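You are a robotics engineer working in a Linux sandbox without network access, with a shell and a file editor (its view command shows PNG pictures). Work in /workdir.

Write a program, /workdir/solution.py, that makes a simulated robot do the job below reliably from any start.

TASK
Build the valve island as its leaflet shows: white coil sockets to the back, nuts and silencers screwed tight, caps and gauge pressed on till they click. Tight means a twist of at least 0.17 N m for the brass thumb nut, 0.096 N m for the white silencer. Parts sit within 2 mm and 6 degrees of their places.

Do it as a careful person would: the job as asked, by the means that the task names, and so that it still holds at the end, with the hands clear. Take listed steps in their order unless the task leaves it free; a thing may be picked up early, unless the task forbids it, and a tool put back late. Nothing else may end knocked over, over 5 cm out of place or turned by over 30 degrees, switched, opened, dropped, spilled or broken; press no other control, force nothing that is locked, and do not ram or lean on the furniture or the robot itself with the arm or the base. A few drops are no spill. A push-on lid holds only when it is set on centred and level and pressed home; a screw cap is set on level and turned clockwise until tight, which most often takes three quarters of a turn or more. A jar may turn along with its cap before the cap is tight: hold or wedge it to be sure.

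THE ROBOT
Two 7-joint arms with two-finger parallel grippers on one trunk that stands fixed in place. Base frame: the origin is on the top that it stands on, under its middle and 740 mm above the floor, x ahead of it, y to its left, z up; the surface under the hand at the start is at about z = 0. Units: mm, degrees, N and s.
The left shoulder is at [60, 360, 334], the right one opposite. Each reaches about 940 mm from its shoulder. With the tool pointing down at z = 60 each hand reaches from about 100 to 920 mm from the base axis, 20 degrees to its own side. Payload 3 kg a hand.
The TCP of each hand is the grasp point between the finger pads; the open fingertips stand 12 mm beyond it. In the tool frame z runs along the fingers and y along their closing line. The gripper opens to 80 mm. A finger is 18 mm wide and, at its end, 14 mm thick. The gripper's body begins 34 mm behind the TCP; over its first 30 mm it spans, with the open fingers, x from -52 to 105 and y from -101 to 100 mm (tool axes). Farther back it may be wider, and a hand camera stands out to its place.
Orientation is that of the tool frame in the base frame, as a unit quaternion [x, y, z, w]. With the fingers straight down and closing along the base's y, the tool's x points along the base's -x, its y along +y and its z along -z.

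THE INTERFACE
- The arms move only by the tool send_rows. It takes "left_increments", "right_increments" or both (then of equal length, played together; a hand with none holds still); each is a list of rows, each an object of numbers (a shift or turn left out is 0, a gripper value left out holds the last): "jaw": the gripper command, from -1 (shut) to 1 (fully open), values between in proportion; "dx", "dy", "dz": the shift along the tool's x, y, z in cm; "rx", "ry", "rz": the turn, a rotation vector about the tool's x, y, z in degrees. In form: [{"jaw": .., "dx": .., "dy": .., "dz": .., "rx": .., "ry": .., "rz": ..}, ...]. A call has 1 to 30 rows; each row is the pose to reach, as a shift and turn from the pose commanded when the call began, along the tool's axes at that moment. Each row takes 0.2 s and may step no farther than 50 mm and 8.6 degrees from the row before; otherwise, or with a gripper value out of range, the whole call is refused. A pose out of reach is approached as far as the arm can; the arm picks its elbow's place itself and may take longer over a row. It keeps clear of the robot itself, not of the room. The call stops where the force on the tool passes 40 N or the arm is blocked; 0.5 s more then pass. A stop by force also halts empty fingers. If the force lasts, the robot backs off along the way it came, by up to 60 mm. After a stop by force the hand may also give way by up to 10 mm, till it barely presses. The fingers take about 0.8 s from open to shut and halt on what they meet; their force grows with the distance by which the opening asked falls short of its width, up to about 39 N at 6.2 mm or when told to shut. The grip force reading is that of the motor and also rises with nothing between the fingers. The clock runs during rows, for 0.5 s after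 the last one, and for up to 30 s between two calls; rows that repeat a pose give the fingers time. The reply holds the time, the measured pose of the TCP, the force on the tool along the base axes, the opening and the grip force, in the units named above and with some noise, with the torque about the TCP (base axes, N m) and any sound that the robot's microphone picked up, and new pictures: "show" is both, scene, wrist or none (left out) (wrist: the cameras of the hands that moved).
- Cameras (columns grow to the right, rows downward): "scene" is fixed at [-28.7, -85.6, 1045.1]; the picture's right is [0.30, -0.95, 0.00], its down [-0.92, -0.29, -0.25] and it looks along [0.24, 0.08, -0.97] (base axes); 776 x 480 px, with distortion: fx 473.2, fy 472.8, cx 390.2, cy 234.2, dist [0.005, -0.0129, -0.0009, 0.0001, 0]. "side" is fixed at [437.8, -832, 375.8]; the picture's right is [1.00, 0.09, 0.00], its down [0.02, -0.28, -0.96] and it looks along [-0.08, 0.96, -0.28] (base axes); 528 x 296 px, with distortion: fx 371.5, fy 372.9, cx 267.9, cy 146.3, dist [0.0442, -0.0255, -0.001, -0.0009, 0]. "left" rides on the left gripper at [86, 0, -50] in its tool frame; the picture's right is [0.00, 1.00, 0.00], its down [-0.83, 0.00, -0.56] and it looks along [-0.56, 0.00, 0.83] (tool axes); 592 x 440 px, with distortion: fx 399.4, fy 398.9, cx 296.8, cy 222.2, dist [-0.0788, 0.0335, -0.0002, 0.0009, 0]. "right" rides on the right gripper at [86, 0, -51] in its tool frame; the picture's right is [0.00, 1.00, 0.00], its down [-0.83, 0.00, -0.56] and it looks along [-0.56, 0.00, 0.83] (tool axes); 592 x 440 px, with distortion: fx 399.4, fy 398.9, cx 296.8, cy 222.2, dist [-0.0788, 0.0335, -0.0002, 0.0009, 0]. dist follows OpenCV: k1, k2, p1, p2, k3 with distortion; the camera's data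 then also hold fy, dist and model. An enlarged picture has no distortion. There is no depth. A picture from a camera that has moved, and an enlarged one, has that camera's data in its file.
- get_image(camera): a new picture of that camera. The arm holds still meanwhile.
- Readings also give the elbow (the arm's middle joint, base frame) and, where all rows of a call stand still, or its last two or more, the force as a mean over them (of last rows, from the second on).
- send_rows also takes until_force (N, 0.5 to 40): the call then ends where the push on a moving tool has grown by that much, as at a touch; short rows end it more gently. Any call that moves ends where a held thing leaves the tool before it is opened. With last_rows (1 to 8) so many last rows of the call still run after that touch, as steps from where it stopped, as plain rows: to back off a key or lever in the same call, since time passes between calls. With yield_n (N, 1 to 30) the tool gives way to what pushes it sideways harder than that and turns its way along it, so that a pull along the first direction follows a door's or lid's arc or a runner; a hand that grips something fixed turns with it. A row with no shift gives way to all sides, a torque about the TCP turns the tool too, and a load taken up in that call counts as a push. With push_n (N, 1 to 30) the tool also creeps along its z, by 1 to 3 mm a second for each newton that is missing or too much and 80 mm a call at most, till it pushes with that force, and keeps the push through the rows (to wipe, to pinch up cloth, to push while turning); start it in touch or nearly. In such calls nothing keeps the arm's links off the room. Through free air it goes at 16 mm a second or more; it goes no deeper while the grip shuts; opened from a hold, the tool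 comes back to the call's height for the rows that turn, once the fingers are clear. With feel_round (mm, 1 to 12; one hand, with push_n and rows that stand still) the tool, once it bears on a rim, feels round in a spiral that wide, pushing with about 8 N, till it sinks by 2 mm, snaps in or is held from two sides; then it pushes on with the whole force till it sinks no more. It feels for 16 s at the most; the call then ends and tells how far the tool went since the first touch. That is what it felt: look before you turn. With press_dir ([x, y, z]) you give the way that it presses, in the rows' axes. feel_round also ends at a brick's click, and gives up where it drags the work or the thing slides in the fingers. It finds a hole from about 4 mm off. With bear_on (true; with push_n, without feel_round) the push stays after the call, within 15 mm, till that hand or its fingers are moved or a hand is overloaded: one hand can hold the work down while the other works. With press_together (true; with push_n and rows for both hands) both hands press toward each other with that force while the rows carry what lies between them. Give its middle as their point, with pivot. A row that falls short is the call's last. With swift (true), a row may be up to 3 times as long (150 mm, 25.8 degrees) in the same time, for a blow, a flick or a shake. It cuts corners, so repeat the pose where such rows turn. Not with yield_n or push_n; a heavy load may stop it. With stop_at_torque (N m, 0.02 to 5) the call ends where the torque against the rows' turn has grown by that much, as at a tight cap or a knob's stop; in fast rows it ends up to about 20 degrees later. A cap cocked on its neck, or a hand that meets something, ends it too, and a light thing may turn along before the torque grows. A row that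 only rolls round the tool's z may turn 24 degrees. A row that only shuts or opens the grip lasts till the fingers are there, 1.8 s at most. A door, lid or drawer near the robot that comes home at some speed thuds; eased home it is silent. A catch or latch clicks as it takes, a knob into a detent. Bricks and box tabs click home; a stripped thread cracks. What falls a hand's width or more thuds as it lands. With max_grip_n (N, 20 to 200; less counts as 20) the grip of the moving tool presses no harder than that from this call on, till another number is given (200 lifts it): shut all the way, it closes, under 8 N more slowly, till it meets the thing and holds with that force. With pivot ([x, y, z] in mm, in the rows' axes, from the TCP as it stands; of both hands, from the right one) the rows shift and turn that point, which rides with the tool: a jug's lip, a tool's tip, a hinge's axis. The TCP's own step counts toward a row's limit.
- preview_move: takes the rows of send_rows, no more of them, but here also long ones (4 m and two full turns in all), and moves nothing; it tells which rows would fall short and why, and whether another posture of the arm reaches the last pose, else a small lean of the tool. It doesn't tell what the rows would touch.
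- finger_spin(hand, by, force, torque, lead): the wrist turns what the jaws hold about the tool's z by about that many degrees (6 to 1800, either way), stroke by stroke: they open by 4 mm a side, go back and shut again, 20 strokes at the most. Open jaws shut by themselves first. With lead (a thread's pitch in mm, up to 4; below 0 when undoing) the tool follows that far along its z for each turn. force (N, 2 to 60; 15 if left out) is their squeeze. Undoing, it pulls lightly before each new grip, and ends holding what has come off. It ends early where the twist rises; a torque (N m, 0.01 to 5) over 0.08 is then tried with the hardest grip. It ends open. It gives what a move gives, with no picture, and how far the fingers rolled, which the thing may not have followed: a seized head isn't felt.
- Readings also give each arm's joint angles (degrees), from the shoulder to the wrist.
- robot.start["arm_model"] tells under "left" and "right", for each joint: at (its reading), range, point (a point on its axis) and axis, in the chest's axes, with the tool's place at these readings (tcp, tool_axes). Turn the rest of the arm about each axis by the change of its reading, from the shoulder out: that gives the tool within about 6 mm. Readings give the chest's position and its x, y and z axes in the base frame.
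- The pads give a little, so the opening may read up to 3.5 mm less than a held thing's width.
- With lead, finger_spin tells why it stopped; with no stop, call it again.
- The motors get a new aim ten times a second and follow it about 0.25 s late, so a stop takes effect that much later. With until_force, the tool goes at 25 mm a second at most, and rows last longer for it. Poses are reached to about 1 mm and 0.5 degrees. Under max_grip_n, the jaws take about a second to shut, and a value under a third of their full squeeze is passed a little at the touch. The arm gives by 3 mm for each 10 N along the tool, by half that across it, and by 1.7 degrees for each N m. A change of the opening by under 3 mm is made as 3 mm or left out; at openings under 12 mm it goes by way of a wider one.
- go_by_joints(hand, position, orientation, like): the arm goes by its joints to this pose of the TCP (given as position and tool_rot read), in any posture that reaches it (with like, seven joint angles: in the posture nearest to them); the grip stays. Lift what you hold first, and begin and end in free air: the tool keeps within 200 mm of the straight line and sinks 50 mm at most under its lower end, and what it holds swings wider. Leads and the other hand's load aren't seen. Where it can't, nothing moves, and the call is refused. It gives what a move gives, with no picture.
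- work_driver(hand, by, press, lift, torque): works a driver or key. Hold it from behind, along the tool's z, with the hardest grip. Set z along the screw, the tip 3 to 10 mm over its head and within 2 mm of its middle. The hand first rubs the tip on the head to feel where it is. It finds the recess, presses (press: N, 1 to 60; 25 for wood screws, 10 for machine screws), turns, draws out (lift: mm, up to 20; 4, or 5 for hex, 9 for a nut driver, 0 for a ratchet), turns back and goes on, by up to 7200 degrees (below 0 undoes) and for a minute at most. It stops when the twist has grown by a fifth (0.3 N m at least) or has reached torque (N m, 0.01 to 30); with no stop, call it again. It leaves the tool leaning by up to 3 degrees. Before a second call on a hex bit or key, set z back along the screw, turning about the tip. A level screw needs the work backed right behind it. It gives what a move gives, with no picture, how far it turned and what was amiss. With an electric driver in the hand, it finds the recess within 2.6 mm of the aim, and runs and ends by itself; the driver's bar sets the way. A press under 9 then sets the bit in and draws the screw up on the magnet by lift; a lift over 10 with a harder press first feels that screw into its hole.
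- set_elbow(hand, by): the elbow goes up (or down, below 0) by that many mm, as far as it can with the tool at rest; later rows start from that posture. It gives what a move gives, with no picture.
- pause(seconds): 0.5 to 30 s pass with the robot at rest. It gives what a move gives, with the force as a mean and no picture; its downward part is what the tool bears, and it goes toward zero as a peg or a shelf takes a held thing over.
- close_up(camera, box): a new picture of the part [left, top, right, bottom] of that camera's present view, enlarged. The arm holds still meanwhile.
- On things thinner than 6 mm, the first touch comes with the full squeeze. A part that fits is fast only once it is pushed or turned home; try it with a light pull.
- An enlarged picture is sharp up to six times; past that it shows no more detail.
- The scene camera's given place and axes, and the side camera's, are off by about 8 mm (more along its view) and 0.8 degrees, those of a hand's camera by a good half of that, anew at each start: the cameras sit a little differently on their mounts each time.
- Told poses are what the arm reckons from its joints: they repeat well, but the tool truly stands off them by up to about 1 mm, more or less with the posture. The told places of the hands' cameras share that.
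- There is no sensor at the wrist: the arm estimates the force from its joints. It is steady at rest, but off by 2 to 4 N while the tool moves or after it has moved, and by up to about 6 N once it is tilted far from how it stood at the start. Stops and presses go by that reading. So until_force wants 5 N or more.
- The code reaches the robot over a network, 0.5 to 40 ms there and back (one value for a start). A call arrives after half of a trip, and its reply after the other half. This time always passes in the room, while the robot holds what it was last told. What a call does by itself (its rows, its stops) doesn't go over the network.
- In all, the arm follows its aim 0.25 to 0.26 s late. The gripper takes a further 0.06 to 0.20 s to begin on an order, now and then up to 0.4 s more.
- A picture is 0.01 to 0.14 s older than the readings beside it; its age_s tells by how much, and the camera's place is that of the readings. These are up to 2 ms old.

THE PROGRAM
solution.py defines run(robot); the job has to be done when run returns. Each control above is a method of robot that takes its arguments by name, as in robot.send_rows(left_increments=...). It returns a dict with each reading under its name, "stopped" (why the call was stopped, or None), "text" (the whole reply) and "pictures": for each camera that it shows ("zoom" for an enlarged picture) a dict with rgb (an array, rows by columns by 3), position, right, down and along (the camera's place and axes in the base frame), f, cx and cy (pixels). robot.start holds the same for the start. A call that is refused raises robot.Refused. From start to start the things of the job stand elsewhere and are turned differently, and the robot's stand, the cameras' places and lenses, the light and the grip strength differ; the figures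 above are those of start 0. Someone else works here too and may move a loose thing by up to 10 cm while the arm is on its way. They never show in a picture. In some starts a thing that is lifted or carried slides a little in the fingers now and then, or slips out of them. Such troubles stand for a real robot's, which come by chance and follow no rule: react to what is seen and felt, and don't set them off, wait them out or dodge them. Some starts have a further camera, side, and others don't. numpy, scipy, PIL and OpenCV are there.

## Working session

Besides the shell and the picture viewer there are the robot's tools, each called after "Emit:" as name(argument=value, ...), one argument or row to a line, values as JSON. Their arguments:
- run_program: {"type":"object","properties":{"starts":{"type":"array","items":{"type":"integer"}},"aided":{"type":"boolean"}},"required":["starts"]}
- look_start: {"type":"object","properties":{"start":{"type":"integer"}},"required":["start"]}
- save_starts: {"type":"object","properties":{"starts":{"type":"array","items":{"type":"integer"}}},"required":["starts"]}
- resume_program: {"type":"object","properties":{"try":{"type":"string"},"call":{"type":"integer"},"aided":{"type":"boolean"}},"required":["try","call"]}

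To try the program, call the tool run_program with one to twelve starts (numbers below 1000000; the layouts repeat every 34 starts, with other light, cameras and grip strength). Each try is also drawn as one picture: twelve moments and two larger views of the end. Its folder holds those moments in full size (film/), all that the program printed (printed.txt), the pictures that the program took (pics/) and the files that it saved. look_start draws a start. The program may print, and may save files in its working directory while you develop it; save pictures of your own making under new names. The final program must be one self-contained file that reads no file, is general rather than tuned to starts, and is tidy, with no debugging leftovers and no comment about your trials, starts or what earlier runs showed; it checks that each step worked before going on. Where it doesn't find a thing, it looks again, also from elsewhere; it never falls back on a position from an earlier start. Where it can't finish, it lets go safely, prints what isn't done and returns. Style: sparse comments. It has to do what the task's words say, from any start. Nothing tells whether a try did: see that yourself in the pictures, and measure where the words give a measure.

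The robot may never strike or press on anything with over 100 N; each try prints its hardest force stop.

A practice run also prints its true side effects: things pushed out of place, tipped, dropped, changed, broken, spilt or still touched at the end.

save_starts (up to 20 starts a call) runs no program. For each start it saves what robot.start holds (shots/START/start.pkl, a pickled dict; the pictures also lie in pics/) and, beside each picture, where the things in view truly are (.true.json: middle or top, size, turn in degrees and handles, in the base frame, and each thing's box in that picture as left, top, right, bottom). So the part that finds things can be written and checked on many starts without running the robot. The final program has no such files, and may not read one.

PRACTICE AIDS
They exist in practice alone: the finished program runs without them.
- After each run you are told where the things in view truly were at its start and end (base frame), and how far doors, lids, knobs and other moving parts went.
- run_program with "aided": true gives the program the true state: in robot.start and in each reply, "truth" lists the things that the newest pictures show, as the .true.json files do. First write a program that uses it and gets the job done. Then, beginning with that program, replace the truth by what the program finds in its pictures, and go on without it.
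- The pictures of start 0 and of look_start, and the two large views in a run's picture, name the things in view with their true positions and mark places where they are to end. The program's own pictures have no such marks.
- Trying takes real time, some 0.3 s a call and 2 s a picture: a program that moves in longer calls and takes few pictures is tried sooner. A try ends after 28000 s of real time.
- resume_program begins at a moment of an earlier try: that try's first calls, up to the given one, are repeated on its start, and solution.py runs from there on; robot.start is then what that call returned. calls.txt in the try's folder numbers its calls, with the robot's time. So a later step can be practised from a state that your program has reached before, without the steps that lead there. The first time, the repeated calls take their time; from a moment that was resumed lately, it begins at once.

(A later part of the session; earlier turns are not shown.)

```bash
cd /workdir && cat src/p7_room.py src/p8_survey.py
```

```text
# ---------------------------------------------------------------- keeping clear

# Boxes in tool axes, as x, y and z ranges: body, back plate, camera, its bracket and the wrist.
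BODY = np.array([[-23, 23, -101, 101, -58, -34], [-32, 32, -101, 101, -104, -58], [-52, -23, -25, 25, -90, -47],
                 [68, 96, -17, 17, -68, -32], [96, 105, -17, 17, -62, -40], [25, 70, -8, 8, -100, -58],
                 [-48, 48, -48, 48, -260, -104], [-32, 32, -92, 92, -150, -104]], float)
BOX_CORNERS = np.array([[x, y, z] for x in (0, 1) for y in (2, 3) for z in (4, 5)])
WALL, WINDOW = 420.0, -810.0


def finger_boxes(opening):
    w = opening / 2
    one = np.array([[-9, 9, w, w + 14.5, -6, 12], [-10, 10, w, w + 21, -20, -6], [-11, 11, w, w + 28, -34, -20]])
    return np.vstack([one, one[:, [0, 1, 3, 2, 4, 5]] * (1, 1, -1, -1, 1, 1)])


class Room:
    """What stands on the bench, and ways for the arms to get about among it."""

    def __init__(self, rig):
        self.rig, self.things, self.island, self.table = rig, [], None, 0.0
        self.loads = dict.fromkeys(HANDS)
        self.parking = {}
        for hand, side in zip(HANDS, (1, -1)):
            q = rig.arms[hand].postures(shift(330, 450 * side, 500) @ DOWN)
            self.parking[hand] = q[np.argmin(np.abs(q[:, [0, 2, 4]]).sum(1))]
        self.update()

    def update(self):
        """To be called when things have come, gone or moved."""
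        clouds = [apply(t.T, t.shape.cloud) for t in self.things]
        self.cloud = np.vstack(clouds + [np.zeros((0, 3))])
        self.tree = cKDTree(self.cloud)
        self.tall = cKDTree(self.cloud[self.cloud[:, 2] > self.table + 60])

    def named(self, name):
        return [t for t in self.things if t.name == name]

    def others(self, *things):
        return [t for t in self.things if t not in things]

    def replace(self, old, new):
        self.things = self.others(*old) + list(new)
        self.update()

    def plane_gaps(self, points):
        gap = points[..., 2] - self.table
        if self.island is not None:
            local = apply(inv(self.island), points)
            gap = np.minimum(gap, np.minimum(WALL - local[..., 1], local[..., 0] - WINDOW))
        return gap

    def box_gaps(self, T, boxes, far=25.0):
        """Distances, up to far, from boxes in the axes of T to the things and to the table and walls."""
        corners = apply(T, boxes[:, BOX_CORNERS])
        flat = self.plane_gaps(corners).min(1)
        low, high = corners.min((0, 1)) - far, corners.max((0, 1)) + far
        near = apply(inv(T), self.cloud[((self.cloud > low) & (self.cloud < high)).all(1)])
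        gaps = np.full(len(boxes), far)
        for i, box in enumerate(boxes if len(near) else ()):
            out = np.maximum(box[::2] - near, near - box[1::2])
            out = out[out.max(1) < far]
            if len(out):
                gaps[i] = min(far, (np.linalg.norm(out.clip(0), axis=1) + out.max(1).clip(None, 0)).min())
        return gaps, flat

    def hand_gaps(self, T, opening):
        """The room round the fingers, round the rest of the hand, and under the fingertips."""
        gaps, flat = self.box_gaps(T, np.vstack([finger_boxes(opening), BODY]))
        return gaps[:6].min(), min(gaps[6:].min(), flat[6:].min()), flat[:6].min()

    def overhead(self, T, hang=0.0, least=70.0):
        """T, raised until the hand, and a load that hangs so far under the TCP, pass over the island."""
        low = min(apply(T, np.vstack([finger_boxes(80), BODY])[:, BOX_CORNERS])[..., 2].min(), T[2, 3] - hang)
        return shift(z=max(self.table + 130 - low, least)) @ T

    def arm_gaps(self, hand, q, beside=None):
        """The room round the arm's links in each posture, with the other arm parked or at beside."""
        arm, second = self.rig.arms[hand], self.rig.arms[other(hand)]
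        balls = arm.balls(q)
        fixed = np.vstack([np.c_[second.balls(self.parking[other(hand)] if beside is None else beside)[0],
                                 second.radii], second.foot])
        gap = np.minimum(arm.own_gap(q, balls), ball_gap(balls, arm.radii, fixed[:, :3], fixed[:, 3]) - 10)
        links = (arm.link_of >= 2) & (arm.link_of <= 5)
        room = np.minimum(self.plane_gaps(balls[:, links]),
                          self.tall.query(balls[:, links], distance_upper_bound=150)[0]) - arm.radii[links]
        return np.minimum(gap, room.min(1) - 10)

    def postures(self, hand, T, least=0.0):
        """The postures that reach T with room to spare, and the cost of each, the cheapest first."""
        arm = self.rig.arms[hand]
        q = arm.postures(T, 6.0)
        if not len(q):
            return q, np.zeros(0)
        gap = self.arm_gaps(hand, q)
        cost = (12 * np.exp(-arm.slack(q) / 10) + 8 * np.exp(-gap.clip(0) / 20) + (q[:, 2] / 60) ** 2
                + (q[:, 4] / 70) ** 2 + 6 * np.exp(-(q[:, 3] - arm.limits[3, 0]) / 25))
        order = [i for i in np.argsort(cost) if gap[i] > least]
        return q[order], cost[order]

    def follow(self, hand, q, T):
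        """The posture for T that is nearest to q, if there is one close by."""
        found, cost = self.postures(hand, T)
        if len(found):
            change = np.linalg.norm(found - q, axis=1)
            best = np.argmin(change + 2 * cost)
            if change[best] < 70:
                return found[best]
        return None

    def leeway(self, hand, q):
        """For each posture, by how much the room round arm, hand and load passes what a swing needs."""
        arm = self.rig.arms[hand]
        boxes = [finger_boxes(self.rig.opening(hand)), BODY]
        if self.loads[hand] is not None:
            part, held = self.loads[hand]
            corners = apply(held, part.shape.corners)
            boxes.append(np.c_[corners.min(0), corners.max(0)].reshape(1, 6))
        hands = [np.min(self.box_gaps(T, np.vstack(boxes))) for T in arm.tools(q)]
        return np.minimum(np.array(hands) - 18, self.arm_gaps(hand, q, self.rig.joints(other(hand))) - 8)

    def is_free(self, hand, a, b):
        q = np.linspace(a, b, int(np.abs(b - a).max() / 4) + 4)
        spare = self.leeway(hand, q)
        way = np.linalg.norm(np.diff(self.rig.arms[hand].tools(q)[:, :3, 3], axis=0), axis=1).cumsum()
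        way = np.r_[0, way]
        allowed = np.minimum(0, np.minimum(spare[0] - 1 + 0.1 * way, spare[-1] - 1 + 0.1 * (way[-1] - way)))
        return (spare >= allowed).all()

    def detours(self, hand, a, b):
        """Lists of postures to pass on the way from a to b, the shortest first."""
        arm = self.rig.arms[hand]
        yield []
        ends = [a, b]
        for lift in (40, 90, 170):
            raised = [self.follow(hand, q, shift(z=lift) @ arm.tools(q)[0]) for q in (a, b)]
            ends = [old if new is None else new for old, new in zip(ends, raised)]
            yield ends
        chance = np.random.default_rng(0)
        for attempt in range(40):
            middle = self.parking[hand] + chance.normal(0, 20, 7) * (attempt > 0)
            middle[6] = (a[6] + b[6]) / 2
            if arm.slack(middle) > 5:
                yield [middle] if attempt % 2 else [ends[0], middle, ends[1]]

    def travel(self, hand, q, T=None):
        """Swings the arm through free air to the posture q, which has the tool at T."""
        rig, arm, start = self.rig, self.rig.arms[hand], self.rig.joints(hand)
        for via in self.detours(hand, start, q):
            path = [start, *via, q]
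            if all(self.is_free(hand, a, b) for a, b in zip(path, path[1:])):
                break
        else:
            raise Trouble("no free way for the arm")
        stops = [p for a, b in zip(path, path[1:]) if np.abs(b - a).max() > 0.5
                 for p in np.linspace(a, b, int(np.abs((b - a) * (1, 1, 1, 1, 0.6, 0.8, 0.3)).max() / 50) + 2)[1:]]
        for i, stop in enumerate(stops):
            goal = T if T is not None and i == len(stops) - 1 else arm.tools(stop)[0]
            reply = rig.swing(hand, goal, stop)
            if reply["stopped"] or np.linalg.norm((rig.tool(hand) - goal)[:3, 3]) > 8:
                raise Trouble(f"the arm did not arrive ({reply['stopped']})")

    def reach(self, hand, T):
        """Brings the tool to T, with the other arm parked."""
        q, cost = self.postures(hand, T)
        if not len(q):
            raise Trouble("out of reach")
        self.park(other(hand))
        self.travel(hand, q[np.argmin(cost + np.linalg.norm(q - self.rig.joints(hand), axis=1) / 60)], T)

    def park(self, hand):
        if np.abs(self.rig.joints(hand) - self.parking[hand]).max() > 8:
            self.travel(hand, self.parking[hand])


# ---------------------------------------------------------------- looking about

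def calibrate(sightings, island):
    """The island's pose, the hand cameras' true mounts and the joint errors, from views of the manifold."""
    cameras, data = list(dict.fromkeys(view.camera for view, _ in sightings)), []
    for view, T in sightings:
        view.locate(view.told)
        o = Outline(view, SHAPES["manifold"], T, (), 3.0)
        offset, merit = o.peaks(1.0)
        good = (merit > 0.55) & (abs(offset) < 1.0) & (o.own[:, 2] > -0.1)
        weight = np.sqrt(o.weight[good] / o.weight[good].sum()) * np.linalg.norm(view.eye - T[:3, 3]) / view.focal[0]
        data.append((view, o.own[good], o.normal[good], (o.uv + offset[:, None] * o.normal)[good], weight))
    prior = np.r_[[30, 30, 30, 0.1, 0.1, 5], np.tile([8, 8, 8, 0.7, 0.7, 0.7] + [0.12] * 7, len(cameras))]

    def misses(x):
        for camera, own in zip(cameras, x[6:].reshape(-1, 13)):
            camera.fix, camera.arm.errors = twist(own[:6]), own[6:]
        T, out = island @ twist(x[:6]), []
        for view, own, normal, seen, weight in data:
            view.locate()
            out.append(weight * ((view.project(apply(T, own)) - seen) * normal).sum(1))
        return out

    x = least_squares(lambda x: np.concatenate([0.06 * x / prior, *misses(x)]), np.zeros(len(prior))).x
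    return island @ twist(x[:6]), [np.linalg.norm(miss) for miss in misses(x)]


def sight_manifold(view):
    """The manifold's pose as this view has it; the port pattern alone leaves station, row and scale open."""
    score, G = spot_manifold(view)
    if score < 0.4:
        return None
    shape, ray, found = SHAPES["manifold"], view.eye - G[:3, 3], []
    spreads = max(1.0, view.focal[0] / np.linalg.norm(ray)) * np.array([3, 2, 1.5, 1, 0.7])
    for u, rise, v in itertools.product((0, -34, 34), (0, -8, 8), (0, -9, 9)):
        T = shift(*(rise * ray / ray[2])) @ G @ shift(u, v)
        T = fit([view], shape, T, free=(9, 9, 9, 1, 1, 5), spreads=spreads)
        found.append((Outline(view, shape, T).agreement(), T))
        if found[-1][0] > 0.85:
            break
    agreement, T = max(found, key=lambda f: f[0])
    return T if agreement > 0.5 else None


class Survey:
    """Finds the island, learns the hand cameras on it, and finds the things round it."""

    def __init__(self, room):
        self.room, self.rig = room, room.rig
        self.views, self.sightings, self.outlooks = [], [], None

    def set_island(self, T):
        room = self.room
        room.island, room.table = T, T[2, 3] - DECK
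        for thing in room.things:
            if thing.name in ("manifold", "fittings"):
                thing.T = T
        room.update()

    def locate_island(self):
        room, rig = self.room, self.rig
        T = sight_manifold(View(rig.state["pictures"]["scene"], Camera()))
        for hand, y in (("left", 300), ("right", -100), ("left", 100), ("left", 520), ("right", -350)):
            if T is None:
                room.reach(hand, rig.gaze(hand, np.array([280, y, 0.0]), 0, 480, 0))
                T = sight_manifold(rig.look(hand))
        if T is None:
            raise Trouble("the manifold was not found")
        T = shift(*T[:2, 3], DECK) @ turn("z", yaw_of(T))
        # Until the leaflets are found, the whole back of the bench counts as taken up by them.
        room.things = [Thing("manifold", T), Thing("fittings", T)]
        room.things += [Thing("leaflet", T @ shift(u, 150, -DECK)) for u in (-220, 200, 620)]
        self.set_island(T)

    def learn_camera(self, hand):
        room, rig = self.room, self.rig

        def posture(yaw, distance, slant):
            T = rig.gaze(hand, room.island[:3, 3], yaw, distance, slant)
            q, cost = room.postures(hand, T, 10)
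            if len(q) and cost[0] < 9 and min(room.hand_gaps(T, 80)) > 20:
                return q[0, 6], T
            return None

        shots = []
        for distance, slant, picks in ((200, 34, (0, 0.5, 1)), (250, 0, (0.25, 0.75)), (230, 50, (0.5,))):
            options = [p for yaw in range(0, 360, 15) if (p := posture(yaw, distance, slant))]
            options.sort(key=lambda p: p[0])
            shots += [options[round(f * (len(options) - 1))] for f in picks if options]
        for _, T in sorted(shots, key=lambda p: p[0]):
            try:
                room.reach(hand, T)
            except Trouble:
                continue
            self.add(rig.look(hand))
        if sum(view.camera is rig.cameras[hand] for view, _ in self.sightings) < 3:
            raise Trouble(f"the {hand} camera could not be set up on the manifold")

    def add(self, view):
        self.views.append(view)
        if view.inside(view.project(self.room.island[:3, 3]), 30) and (T := sight_manifold(view)) is not None:
            self.sightings.append((view, T))

    def settle_cameras(self):
        middle = np.median([T[:3, 3] for _, T in self.sightings], axis=0)
        sightings = [(view, T) for view, T in self.sightings if np.linalg.norm(T[:3, 3] - middle) < 22]
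        while True:
            if min(sum(view.camera is c for view, _ in sightings) for c in self.rig.cameras.values()) < 3:
                raise Trouble("the views of the manifold do not agree")
            T, misses = calibrate(sightings, self.room.island)
            if max(misses) < 1.0:
                break
            sightings.pop(np.argmax(misses))
        self.set_island(T)
        for view in self.views:
            view.locate()
        mat = apply(T, [[u, v, -DECK] for u in range(-380, 380, 10) for v in range(-100, 160, 10)])
        for camera in self.rig.cameras.values():
            seen = []
            for view in self.views:
                if view.camera is camera:
                    uv = view.project(mat)
                    seen += list(view.sample(view.smooth, uv)[self.visible(view, mat)])
                    view.cache.clear()
            camera.mat = np.log(np.median(seen, axis=0) + 8)

    def visible(self, view, points):
        seen = view.inside(view.project(points), 22)
        seen[seen] = ~view.hidden(points[seen], posed(t for t in self.room.things if t.name == "manifold"))
        return seen

    def plan_outlooks(self):
        """Poses from which a hand's camera overlooks a part of the bench, and the spots that each shows."""
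        room, rig = self.room, self.rig
        spots = apply(room.island, [[u, v, 15 - DECK] for u in range(-600, 561, 20) for v in range(-340, 341, 20)])
        local = apply(inv(room.island), spots)
        self.spots = spots[(spots[:, 0] > -60) & ((local[:, 1] < 230) | (abs(abs(local[:, 0]) - 330) < 130))]
        self.outlooks = []
        for hand in HANDS:
            for u in (-430, -220, 0, 220, 400):
                for v, yaw in [(v, yaw) for v in (-190, -40, 120) for yaw in range(0, 360, 45)]:
                    T = rig.gaze(hand, apply(room.island, (u, v, -DECK)), yaw, 440, 5)
                    q, cost = room.postures(hand, T, 15)
                    if len(q) and cost[0] < 7 and min(room.hand_gaps(T, 80)) > 24:
                        view = copy.copy(rig.lenses[hand])
                        view.locate(T @ rig.mounts[hand])
                        view.screens = rig.screens(hand, T, 80, {**room.parking, hand: q[0]})
                        self.outlooks.append((hand, T, q[0], self.visible(view, self.spots)))

    def next_view(self, wanted, hands=HANDS):
        """Takes the picture that shows most of the wanted spots, and wants these less from then on."""
        rig = self.rig
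        gains = [(wanted @ shown) * (hand in hands) * (1 - np.abs(q - rig.joints(hand)).max() / 1500)
                 for hand, _, q, shown in self.outlooks]
        for i in np.argsort(gains)[::-1][:6]:
            hand, T, q, shown = self.outlooks[i]
            try:
                self.room.park(other(hand))
                rig.jaws(hand, 80) if rig.opening(hand) < 75 else None
                self.room.travel(hand, q, T)
            except Trouble:
                continue
            wanted[shown] *= 0.2
            return rig.look(hand)
        raise Trouble("no place to look from")

    def explore(self):
        self.locate_island()
        self.plan_outlooks()
        wanted = np.ones(len(self.spots))
        for hand, side in zip(HANDS, (1, -1)):
            self.learn_camera(hand)
            mine = wanted * (side * self.spots[:, 1] > -60)
            for _ in range(5):
                if max(mine @ shown for h, _, _, shown in self.outlooks if h == hand) < 60:
                    break
                self.add(self.next_view(mine, [hand]))
                wanted[self.visible(self.views[-1], self.spots)] *= 0.2
        self.settle_cameras()
```

```bash
cd /workdir && cat src/p9_finder.py src/pa_plan.py
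```

```text
# ---------------------------------------------------------------- keeping track of the parts

class Finder:
    def __init__(self, survey):
        self.survey, self.room, self.rig = survey, survey.room, survey.rig
        self.lost = []

    def on_bench(self, points):
        local = apply(inv(self.room.island), points)
        clear = (points[:, 0] > -110) & (local[:, 1] < WALL) & (abs(local[:, 0]) < 600)
        for x, y, radius in [(0, 0, 50)] + [(*arm.shoulder[:2], 92) for arm in self.rig.arms.values()]:
            clear &= np.hypot(np.maximum(points[:, 0] - x, 0), points[:, 1] - y) > radius
        return clear

    def missing(self, name):
        held = [load[0] for load in self.room.loads.values() if load]
        return KINDS[name].count - sum(t.name == name for t in self.room.things + held)

    def supports(self, name, fallen):
        """The levels that a part may lie on, each with the thing that gives it."""
        room = self.room
        out = [(room.table, None)]
        if name in ("seal", "bar"):
            out = [(room.table + RAILS, None)] + out * fallen
        if fallen and name != "holder":
            for support, height in (("manifold", 0), ("rack", 5), ("holder", 15)):
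                out += [(t.T[2, 3] + height, t) for t in room.named(support)]
        return out

    def spot(self, views, name, fallen=False, near=None, radius=1e4):
        """What may be further parts of that name in these views, the best first."""
        room, found = self.room, []
        known = [t for t in room.things if t.name != "strangers" and not (t.name == "rack" and name == "bar")]
        for level, support in self.supports(name, fallen):
            def where(points):
                keep = self.on_bench(points)
                if near is not None:
                    keep &= np.linalg.norm((points - near)[:, :2], axis=1) < radius
                if support:
                    keep &= support.shape.depth(apply(inv(support.T), points * (1, 1, 0) + (level - 2) * UP)) < 10
                return keep

            if KINDS[name].patches:
                found += candidates(views, name, known, level, where, fallen, max(1, self.missing(name)))
            else:
                found += find_drilled(views, name, known, level, where)
        for holder in room.named("holder") if name == "silencer" else ():
            for x in (-60.3, 0, 60.3):
                found.append(self.refit(views, Thing(name, holder.T @ shift(x, 0, 15)), (1, 1, 0.5, 0.01, 0.01, 30)))
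        found = [t for t in found if not any(overlap(t, k) for k in room.named(name))]
        return sorted(found, key=lambda t: -t.score)

    def refit(self, views, thing, free=ON_TABLE, slack=2.0, aside=None):
        """The thing as the best of these views have it, if it is within about slack of where it was."""
        others = posed(self.room.others(thing, aside))
        top = thing.centre + UP * (apply(thing.T, thing.shape.corners)[:, 2].max() - thing.centre[2])
        views = best_views(views, top, others)
        if not views:
            return Thing(thing.name, thing.T, 0.0)
        scale = max(1.0, views[0].focal[0] / np.linalg.norm(views[0].eye - top))
        T = fit(views, thing.shape, thing.T, others, free, spreads=np.geomspace(slack * scale, 1, 5))
        return Thing(thing.name, T, rate(views, thing.shape, T, others))

    def accept(self, thing):
        room = self.room
        room.replace([], [thing])
        if thing.name == "bar" and abs(thing.T[2, 3] - room.table - RAILS) < 1:
            back = thing.T @ turn("z", 0 if thing.T[:3, 1] @ room.island[:3, 1] > 0 else 180)
            room.replace(room.named("rack"), [Thing("rack", back @ shift(0, -72, -RAILS))])

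    def convincing(self, thing):
        return thing.score > (0.62 if "black" in KINDS[thing.name].patches else LIKELY)

    def take_stock(self):
        room, views = self.room, self.survey.views
        room.replace(room.named("leaflet"), [find_leaflet(views, room.island, (-380, -100)),
                                             find_leaflet(views, room.island, (440, 520))])
        doubts = {}
        for name in KINDS:
            for thing in self.spot(views, name):
                if self.missing(name) and not any(overlap(thing, t) for t in room.named(name)):
                    if self.convincing(thing):
                        self.accept(thing)
                    else:
                        doubts.setdefault(name, thing.centre)
        for name in KINDS:
            while self.missing(name) and self.search(name, doubts.pop(name, None), fallen=False):
                pass
        room.replace([], find_strangers(views, room.island, room.things))

    def close_look(self, point):
        """A near view of that point, from whichever hand has an easy way to it."""
        room, rig, options = self.room, self.rig, []
        for hand, yaw, slant in itertools.product(HANDS, range(0, 360, 30), (10, 30)):
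            T = rig.gaze(hand, point, yaw, 240, slant)
            q, cost = room.postures(hand, T, 10)
            eye = apply(T @ rig.mounts[hand], (0, 0, 0))
            if len(q) and min(room.hand_gaps(T, 80)) > 20:
                blocked = any(t.shape.hides(apply(inv(t.T), [point + 15 * UP]), apply(inv(t.T), eye))[0]
                              for t in room.things)
                options.append((cost[0] + 10 * blocked + np.abs(q[0] - rig.joints(hand)).max() / 40, hand, T, q[0]))
        for _, hand, T, q in sorted(options, key=lambda o: o[0])[:4]:
            try:
                room.park(other(hand))
                room.travel(hand, q, T)
                return rig.look(hand)
            except Trouble:
                continue
        return None

    def search(self, name, near=None, fallen=True):
        """Looks about, round near first, until a further part of that name is found."""
        spots, views, tried = self.survey.spots, [], []
        wanted = np.ones(len(spots))
        for view in self.survey.views if near is None else ():
            wanted[self.survey.visible(view, spots)] *= 0.6
        if near is not None:
            wanted += 60 * np.exp(-0.5 * (np.linalg.norm(spots - near, axis=1) / 70) ** 2)
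        for _ in range(12):
            views.append(self.survey.next_view(wanted))
            for lying in (False, True)[:1 + fallen]:
                hints = [t for t in self.spot(views[-2:], name, lying) if t.score > 0.33]
                for hint in hints[:2]:
                    if all(np.linalg.norm(hint.centre - p) > 15 for p in tried):
                        tried.append(hint.centre)
                        view = self.close_look(hint.centre)
                        found = self.spot([view], name, fallen, hint.centre, 45) if view else [hint]
                        if found and self.convincing(found[0]):
                            self.accept(found[0])
                            return found[0]
        return None

    def confirm(self, view, part):
        """Brings the part and its loose neighbours up to date from a near view; those not there are lost."""
        room, lost = self.room, []
        near = [t for t in room.others(part) if t.loose and np.linalg.norm(t.centre - part.centre) < 130]
        for thing in [part] + near:
            if thing is part or Outline(view, thing.shape, thing.T, posed(room.others(thing))).share > 0.7:
                seen = self.refit([view], thing, slack=3.0)
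                if self.convincing(seen):
                    thing.T, thing.score = seen.T, seen.score
                elif thing is part or seen.score < 0.2:
                    lost.append(thing)
        room.replace(lost, [])
        self.lost += lost
        if part in lost:
            found = self.spot([view], part.name, True, part.centre, 130)
            if found and self.convincing(found[0]):
                self.lost.remove(part)
                self.accept(found[0])
        if lost:
            raise Trouble(f"the {lost[0].name} is not where it was")

    def find_lost(self):
        while self.lost:
            thing = self.lost.pop(0)
            if self.missing(thing.name):
                self.search(thing.name, thing.centre)

    def in_hand(self, view, hand, round_hold):
        """The pose of the load in the tool's axes as this view has it, and how well that is borne out."""
        (part, held), tool = self.room.loads[hand], self.rig.tool(hand)
        spin = 4 if round_hold and KINDS[part.name].period != ROUND else 0.3
        T = fit([view], part.shape, tool @ held, (), (1, 1, 0.25, 0.3, 1.5, spin), tool[:3, :3], (6, 4, 3, 2, 1.5, 1))
        return inv(tool) @ T, rate([view], part.shape, T)

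    def drift(self, view, berth, load=()):
        """What takes the berth from where it is thought to be to where this view has it."""
        base = berth.base
        if base is None:
            return np.eye(4)
        group = [t for t in self.room.things if t.fitted and base.name == "manifold"]
        others = posed(self.room.others(base, *group)) + list(load)
        free = (1, 1, 0.25, 0.03, 0.03, 0.25) if base.name == "manifold" else (3, 3, 0.25, 0.03, 0.03, 2)
        T = fit([view], base.shape, base.T, others, free, spreads=(4, 3, 2, 1.5, 1), riders=posed(group))
        return T @ inv(base.T)


# ---------------------------------------------------------------- ways to take a part and put it down

X, Y, Z = np.eye(3)
# Where the pads go: a point of the part, the closing line (None for any line across its axis), the width
# there, and how far the fingertips pass the point. The first is the best.
VALVE_HOLDS = [((0, STEM_BACK, 48), None, 9, 10), ((0, 0, 18), Y, 52, 7), ((0, 0, 18), X, 22, 7)]
HOLDS = {
    "seal": [((0, 0, 2.5), Y, 52, 4.5), ((0, 0, 2.5), X, 22, 4.5)],
    "blue valve": VALVE_HOLDS,
    "red valve": VALVE_HOLDS,
    "green valve": VALVE_HOLDS,
    "block": [((0, 0, 21), Y, 52, 10), ((0, 0, 21), X, 22, 10)],
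    "bar": [((x, 0, 4), Y, 16, 3) for x in (8, -8, 17, -17)],
    "nut": [((0, 0, 10), None, 24.5, 8)],
    "coil": [((0, 4.5, 18), Y, 33, 8), ((0, 0, 18), X, 22, 8)],
    "cap": [((0, 0, 8), None, 18, 6.5)],
    "silencer": [((0, 0, 24), None, 18, 8)],
    "gauge": [((0, 0, 27), None, 40, 6)],
}
PITCHES = range(-50, 71, 10)


class Berth:
    """A place for a part. It meets its pins or its hole at the height entry over that place, and may be let
    go up to drop too high; sweep is the turn that the wrist must be able to make there."""

    def __init__(self, name, T, entry=0.0, drop=1.5, sweep=0.0, base=None):
        self.name, self.T, self.entry, self.drop, self.sweep, self.base = name, T, entry, drop, sweep, base

    def insert(self, worker, hand, T, stance):
        """Brings the load home, or to where it is let go; T is the tool's pose with the load at home."""
        worker.lower(hand, shift(z=stance.lift or -0.5) @ T)
        return (worker.rig.tool(hand) - T)[2, 3] < stance.lift + 1.5

    def finish(self, worker, hand, T, stance):
        pass


class Stance:
    """A pose of the tool at a part, with the opening that has most room there and the arm's postures."""

    def __init__(self, T, lift, opening, cost):
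        self.T, self.lift, self.opening, self.cost = T, lift, opening, cost
        self.q = self.high = self.q_high = None


class Plan:
    def __init__(self, hand, part, hold, pick, berth, goal, place, cost):
        self.hand, self.part, self.hold, self.pick = hand, part, hold, pick
        self.berth, self.goal, self.place, self.cost = berth, goal, place, cost


def line_yaw(line):
    """The yaw of a tool that closes along this level line."""
    return np.degrees(np.arctan2(-line[0], line[1]))


def alike(A, B, mm, degrees):
    change = untwist(inv(A) @ B)
    return np.linalg.norm(change[:3]) < mm and np.linalg.norm(change[3:]) < degrees


class Planner:
    def __init__(self, room):
        self.room, self.failed, self.memo = room, [], {}

    def grips(self, part):
        """Rows of cost, hold and tool pose, for all the ways to close the fingers level on the part."""
        out, axis = [], part.T[:3, 2]
        for rank, hold in enumerate(HOLDS[part.name]):
            point, line, _, depth = hold
            if line is None and abs(axis[2]) > 0.97:
                yaws = yaw_of(self.room.island if KINDS[part.name].period == ROUND else part.T) + np.arange(0, 360, 15)
            else:
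                line = np.cross(axis, UP) if line is None else part.T[:3, :3] @ line
                yaws = line_yaw(line) + np.array([0, 180]) if abs(line[2]) < 0.3 else ()
            for yaw, pitch in itertools.product(yaws, PITCHES):
                T = shift(*apply(part.T, point)) @ turn("z", yaw) @ DOWN @ turn("y", pitch) @ shift(z=depth - 12)
                out.append((2.0 * rank + abs(pitch) / 5, hold, T))
        return sorted(out, key=lambda grip: grip[0])

    def clearance(self, T, width, most):
        """A stance at T, or up to most above it, if the hand has room there."""
        room = self.room
        for lift in np.arange(0, most + 0.1, 1.0):
            at = shift(z=lift) @ T
            fingers, body, floor = room.hand_gaps(at, width + 5)
            short = max(0.9 - min(fingers, floor), 4 - body)
            if short <= 0:
                break
            if lift + short > most:
                return None
        else:
            return None
        sides = []
        for spare in (14, 9, 5):
            if room.hand_gaps(at, width + spare)[0] > 0.9:
                sides.append((min(room.hand_gaps(shift(z=3) @ at, width + spare)[0], spare / 2), width + spare))
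        side, opening = max(sides)
        return Stance(at, lift, opening, 12 * np.exp(-side / 1.5) + 6 * np.exp(-body / 6) + 0.4 * lift)

    def stance(self, hand, T, width, most, hang, sweep=0.0):
        """The same, if this arm also gets there from above, with a load that hangs so far below the tool."""
        key = (T.round(1) + 0.0).tobytes(), width, most
        if key not in self.memo:
            self.memo[key] = self.clearance(T, width, most)
        if (hand, key) not in self.memo:
            self.memo[hand, key] = self.memo[key] and self.posture(hand, copy.copy(self.memo[key]), hang, sweep)
        return self.memo[hand, key]

    def posture(self, hand, stance, hang, sweep):
        room, T = self.room, stance.T
        for angle in np.linspace(0, sweep, int(sweep / 15) + 1)[1:]:
            fingers, body, _ = room.hand_gaps(T @ turn("z", angle), stance.opening)
            if fingers < 0.9 or body < 4:
                return None
        q, cost = room.postures(hand, T)
        if sweep and len(q):
            ends = q + sweep * np.eye(7)[6] * np.sign(room.rig.arms[hand].axes[6] @ room.rig.arms[hand].tool[:3, 2])
            keep = (room.rig.arms[hand].slack(ends) > 8) & (room.arm_gaps(hand, ends) > 0)
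            q, cost = q[keep], cost[keep]
        if not len(q):
            return None
        stance.high = room.overhead(T, hang)
        stance.q, stance.q_high = q[0], room.follow(hand, q[0], stance.high)
        if stance.q_high is None or min(room.hand_gaps(stance.high, stance.opening)) < 10:
            return None
        stance.cost += cost[0] + 9 * sum(h == hand and alike(F, T, 20, 25) for h, F in self.failed)
        return stance

    def goals(self, berth, held):
        """The poses that all count as the berth's, as far as the fingers close level at them."""
        period, line = KINDS[berth.name].period, (berth.T @ inv(held))[:3, 1]
        if abs(line[2]) > 0.3:
            return []
        yaws = np.arange(0, 360, period if berth.base else 45)
        if period == ROUND:
            yaws = np.arange(0, 360, 15) + yaw_of(self.room.island) - line_yaw(line)
        return [pose(berth.T[:3, 3], (turn("z", yaw) @ berth.T)[:3, :3]) for yaw in yaws]

    def put(self, hand, held, width, berth):
        """The cheapest way to bring a part that is so held to the berth, as cost, goal and stance."""
        best = (np.inf, None, None)
        for goal in self.goals(berth, held):
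            T = goal @ inv(held)
            slant = tilt_of(T @ DOWN)
            if slant > (2.5 if berth.sweep else 82):
                break
            hang = T[2, 3] - apply(goal, SHAPES[berth.name].corners)[:, 2].min()
            stance = self.stance(hand, T, width, berth.drop, hang, berth.sweep)
            if stance and stance.cost + slant / 8 < best[0]:
                best = (stance.cost + slant / 8, goal, stance)
        return best

    def plan(self, part, berth):
        """The cheapest way to take the part to the berth in one move, if there is any."""
        best, bottom = None, apply(part.T, part.shape.corners)[:, 2].min()
        self.memo = {}
        for base, hold, T in self.grips(part):
            if best and best.cost < base + 4:
                break
            slant = tilt_of(berth.T @ inv(part.T) @ T @ DOWN)
            for hand in HANDS if slant <= (2.5 if berth.sweep else 82) else ():
                pick = self.stance(hand, T, hold[2], 5.0, T[2, 3] - bottom)
                if pick and (best is None or base + pick.cost < best.cost):
                    cost, goal, place = self.put(hand, inv(pick.T) @ part.T, hold[2], berth)
                    if place:
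                        cost += base + pick.cost + np.abs(place.q - pick.q).max() / 60
                        if best is None or cost < best.cost:
                            best = Plan(hand, part, hold, pick, berth, goal, place, cost)
        return best

    def free_spots(self, part):
        """Points of the bench with room all round, in easy reach, the best first."""
        room = self.room
        spots = np.array([(x, y, room.table) for x in range(200, 521, 20) for y in range(-420, 561, 20)], float)
        local = apply(inv(room.island), spots)
        spots = spots[(abs(local[:, 0]) < 380) & (local[:, 1] < 160)]
        flat = np.vstack([apply(t.T, t.shape.cloud)[:, :2] for t in room.others(part)])
        free = cKDTree(flat).query(spots[:, :2])[0] - part.shape.radius
        merit = np.minimum(free, 70) - np.linalg.norm((spots - (400, room.island[1, 3] / 2, 0)) * (2, 1, 0), axis=1) / 12
        out = []
        for i in np.argsort(-merit):
            if free[i] > 15 and all(np.linalg.norm(spots[i] - p) > 90 for p in out):
                out.append(spots[i])
        return out[:6]

    def rests(self, part):
        """Where the part can be put down to be taken anew: upright if that can be, else nearer to upright."""
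        room, name = self.room, part.name
        if name == "silencer":
            for holder in room.named("holder"):
                for x in (0, -60.3, 60.3):
                    berth = Berth(name, holder.T @ shift(x, 0, 15), 8, 4, base=holder)
                    if all(np.linalg.norm((t.T - berth.T)[:3, 3]) > 15 for t in room.named(name)):
                        yield berth
        ways = [] if name == "silencer" else [np.eye(4)]
        if tilt_of(part.T) > 120:
            ways += [pose(rot=Rotation.from_rotvec(a * np.pi / 2).as_matrix()) for a in (X, -X, Y, -Y)]
        if tilt_of(part.T) > 20:
            ways.append(pose(rot=part.T[:3, :3]))
        spots = self.free_spots(part)
        for R, spot in itertools.product(ways, spots):
            T = shift(*spot) @ turn("z", yaw_of(room.island)) @ R @ shift(*-part.shape.middle)
            yield Berth(name, resting(part.shape, T, room.table))
```

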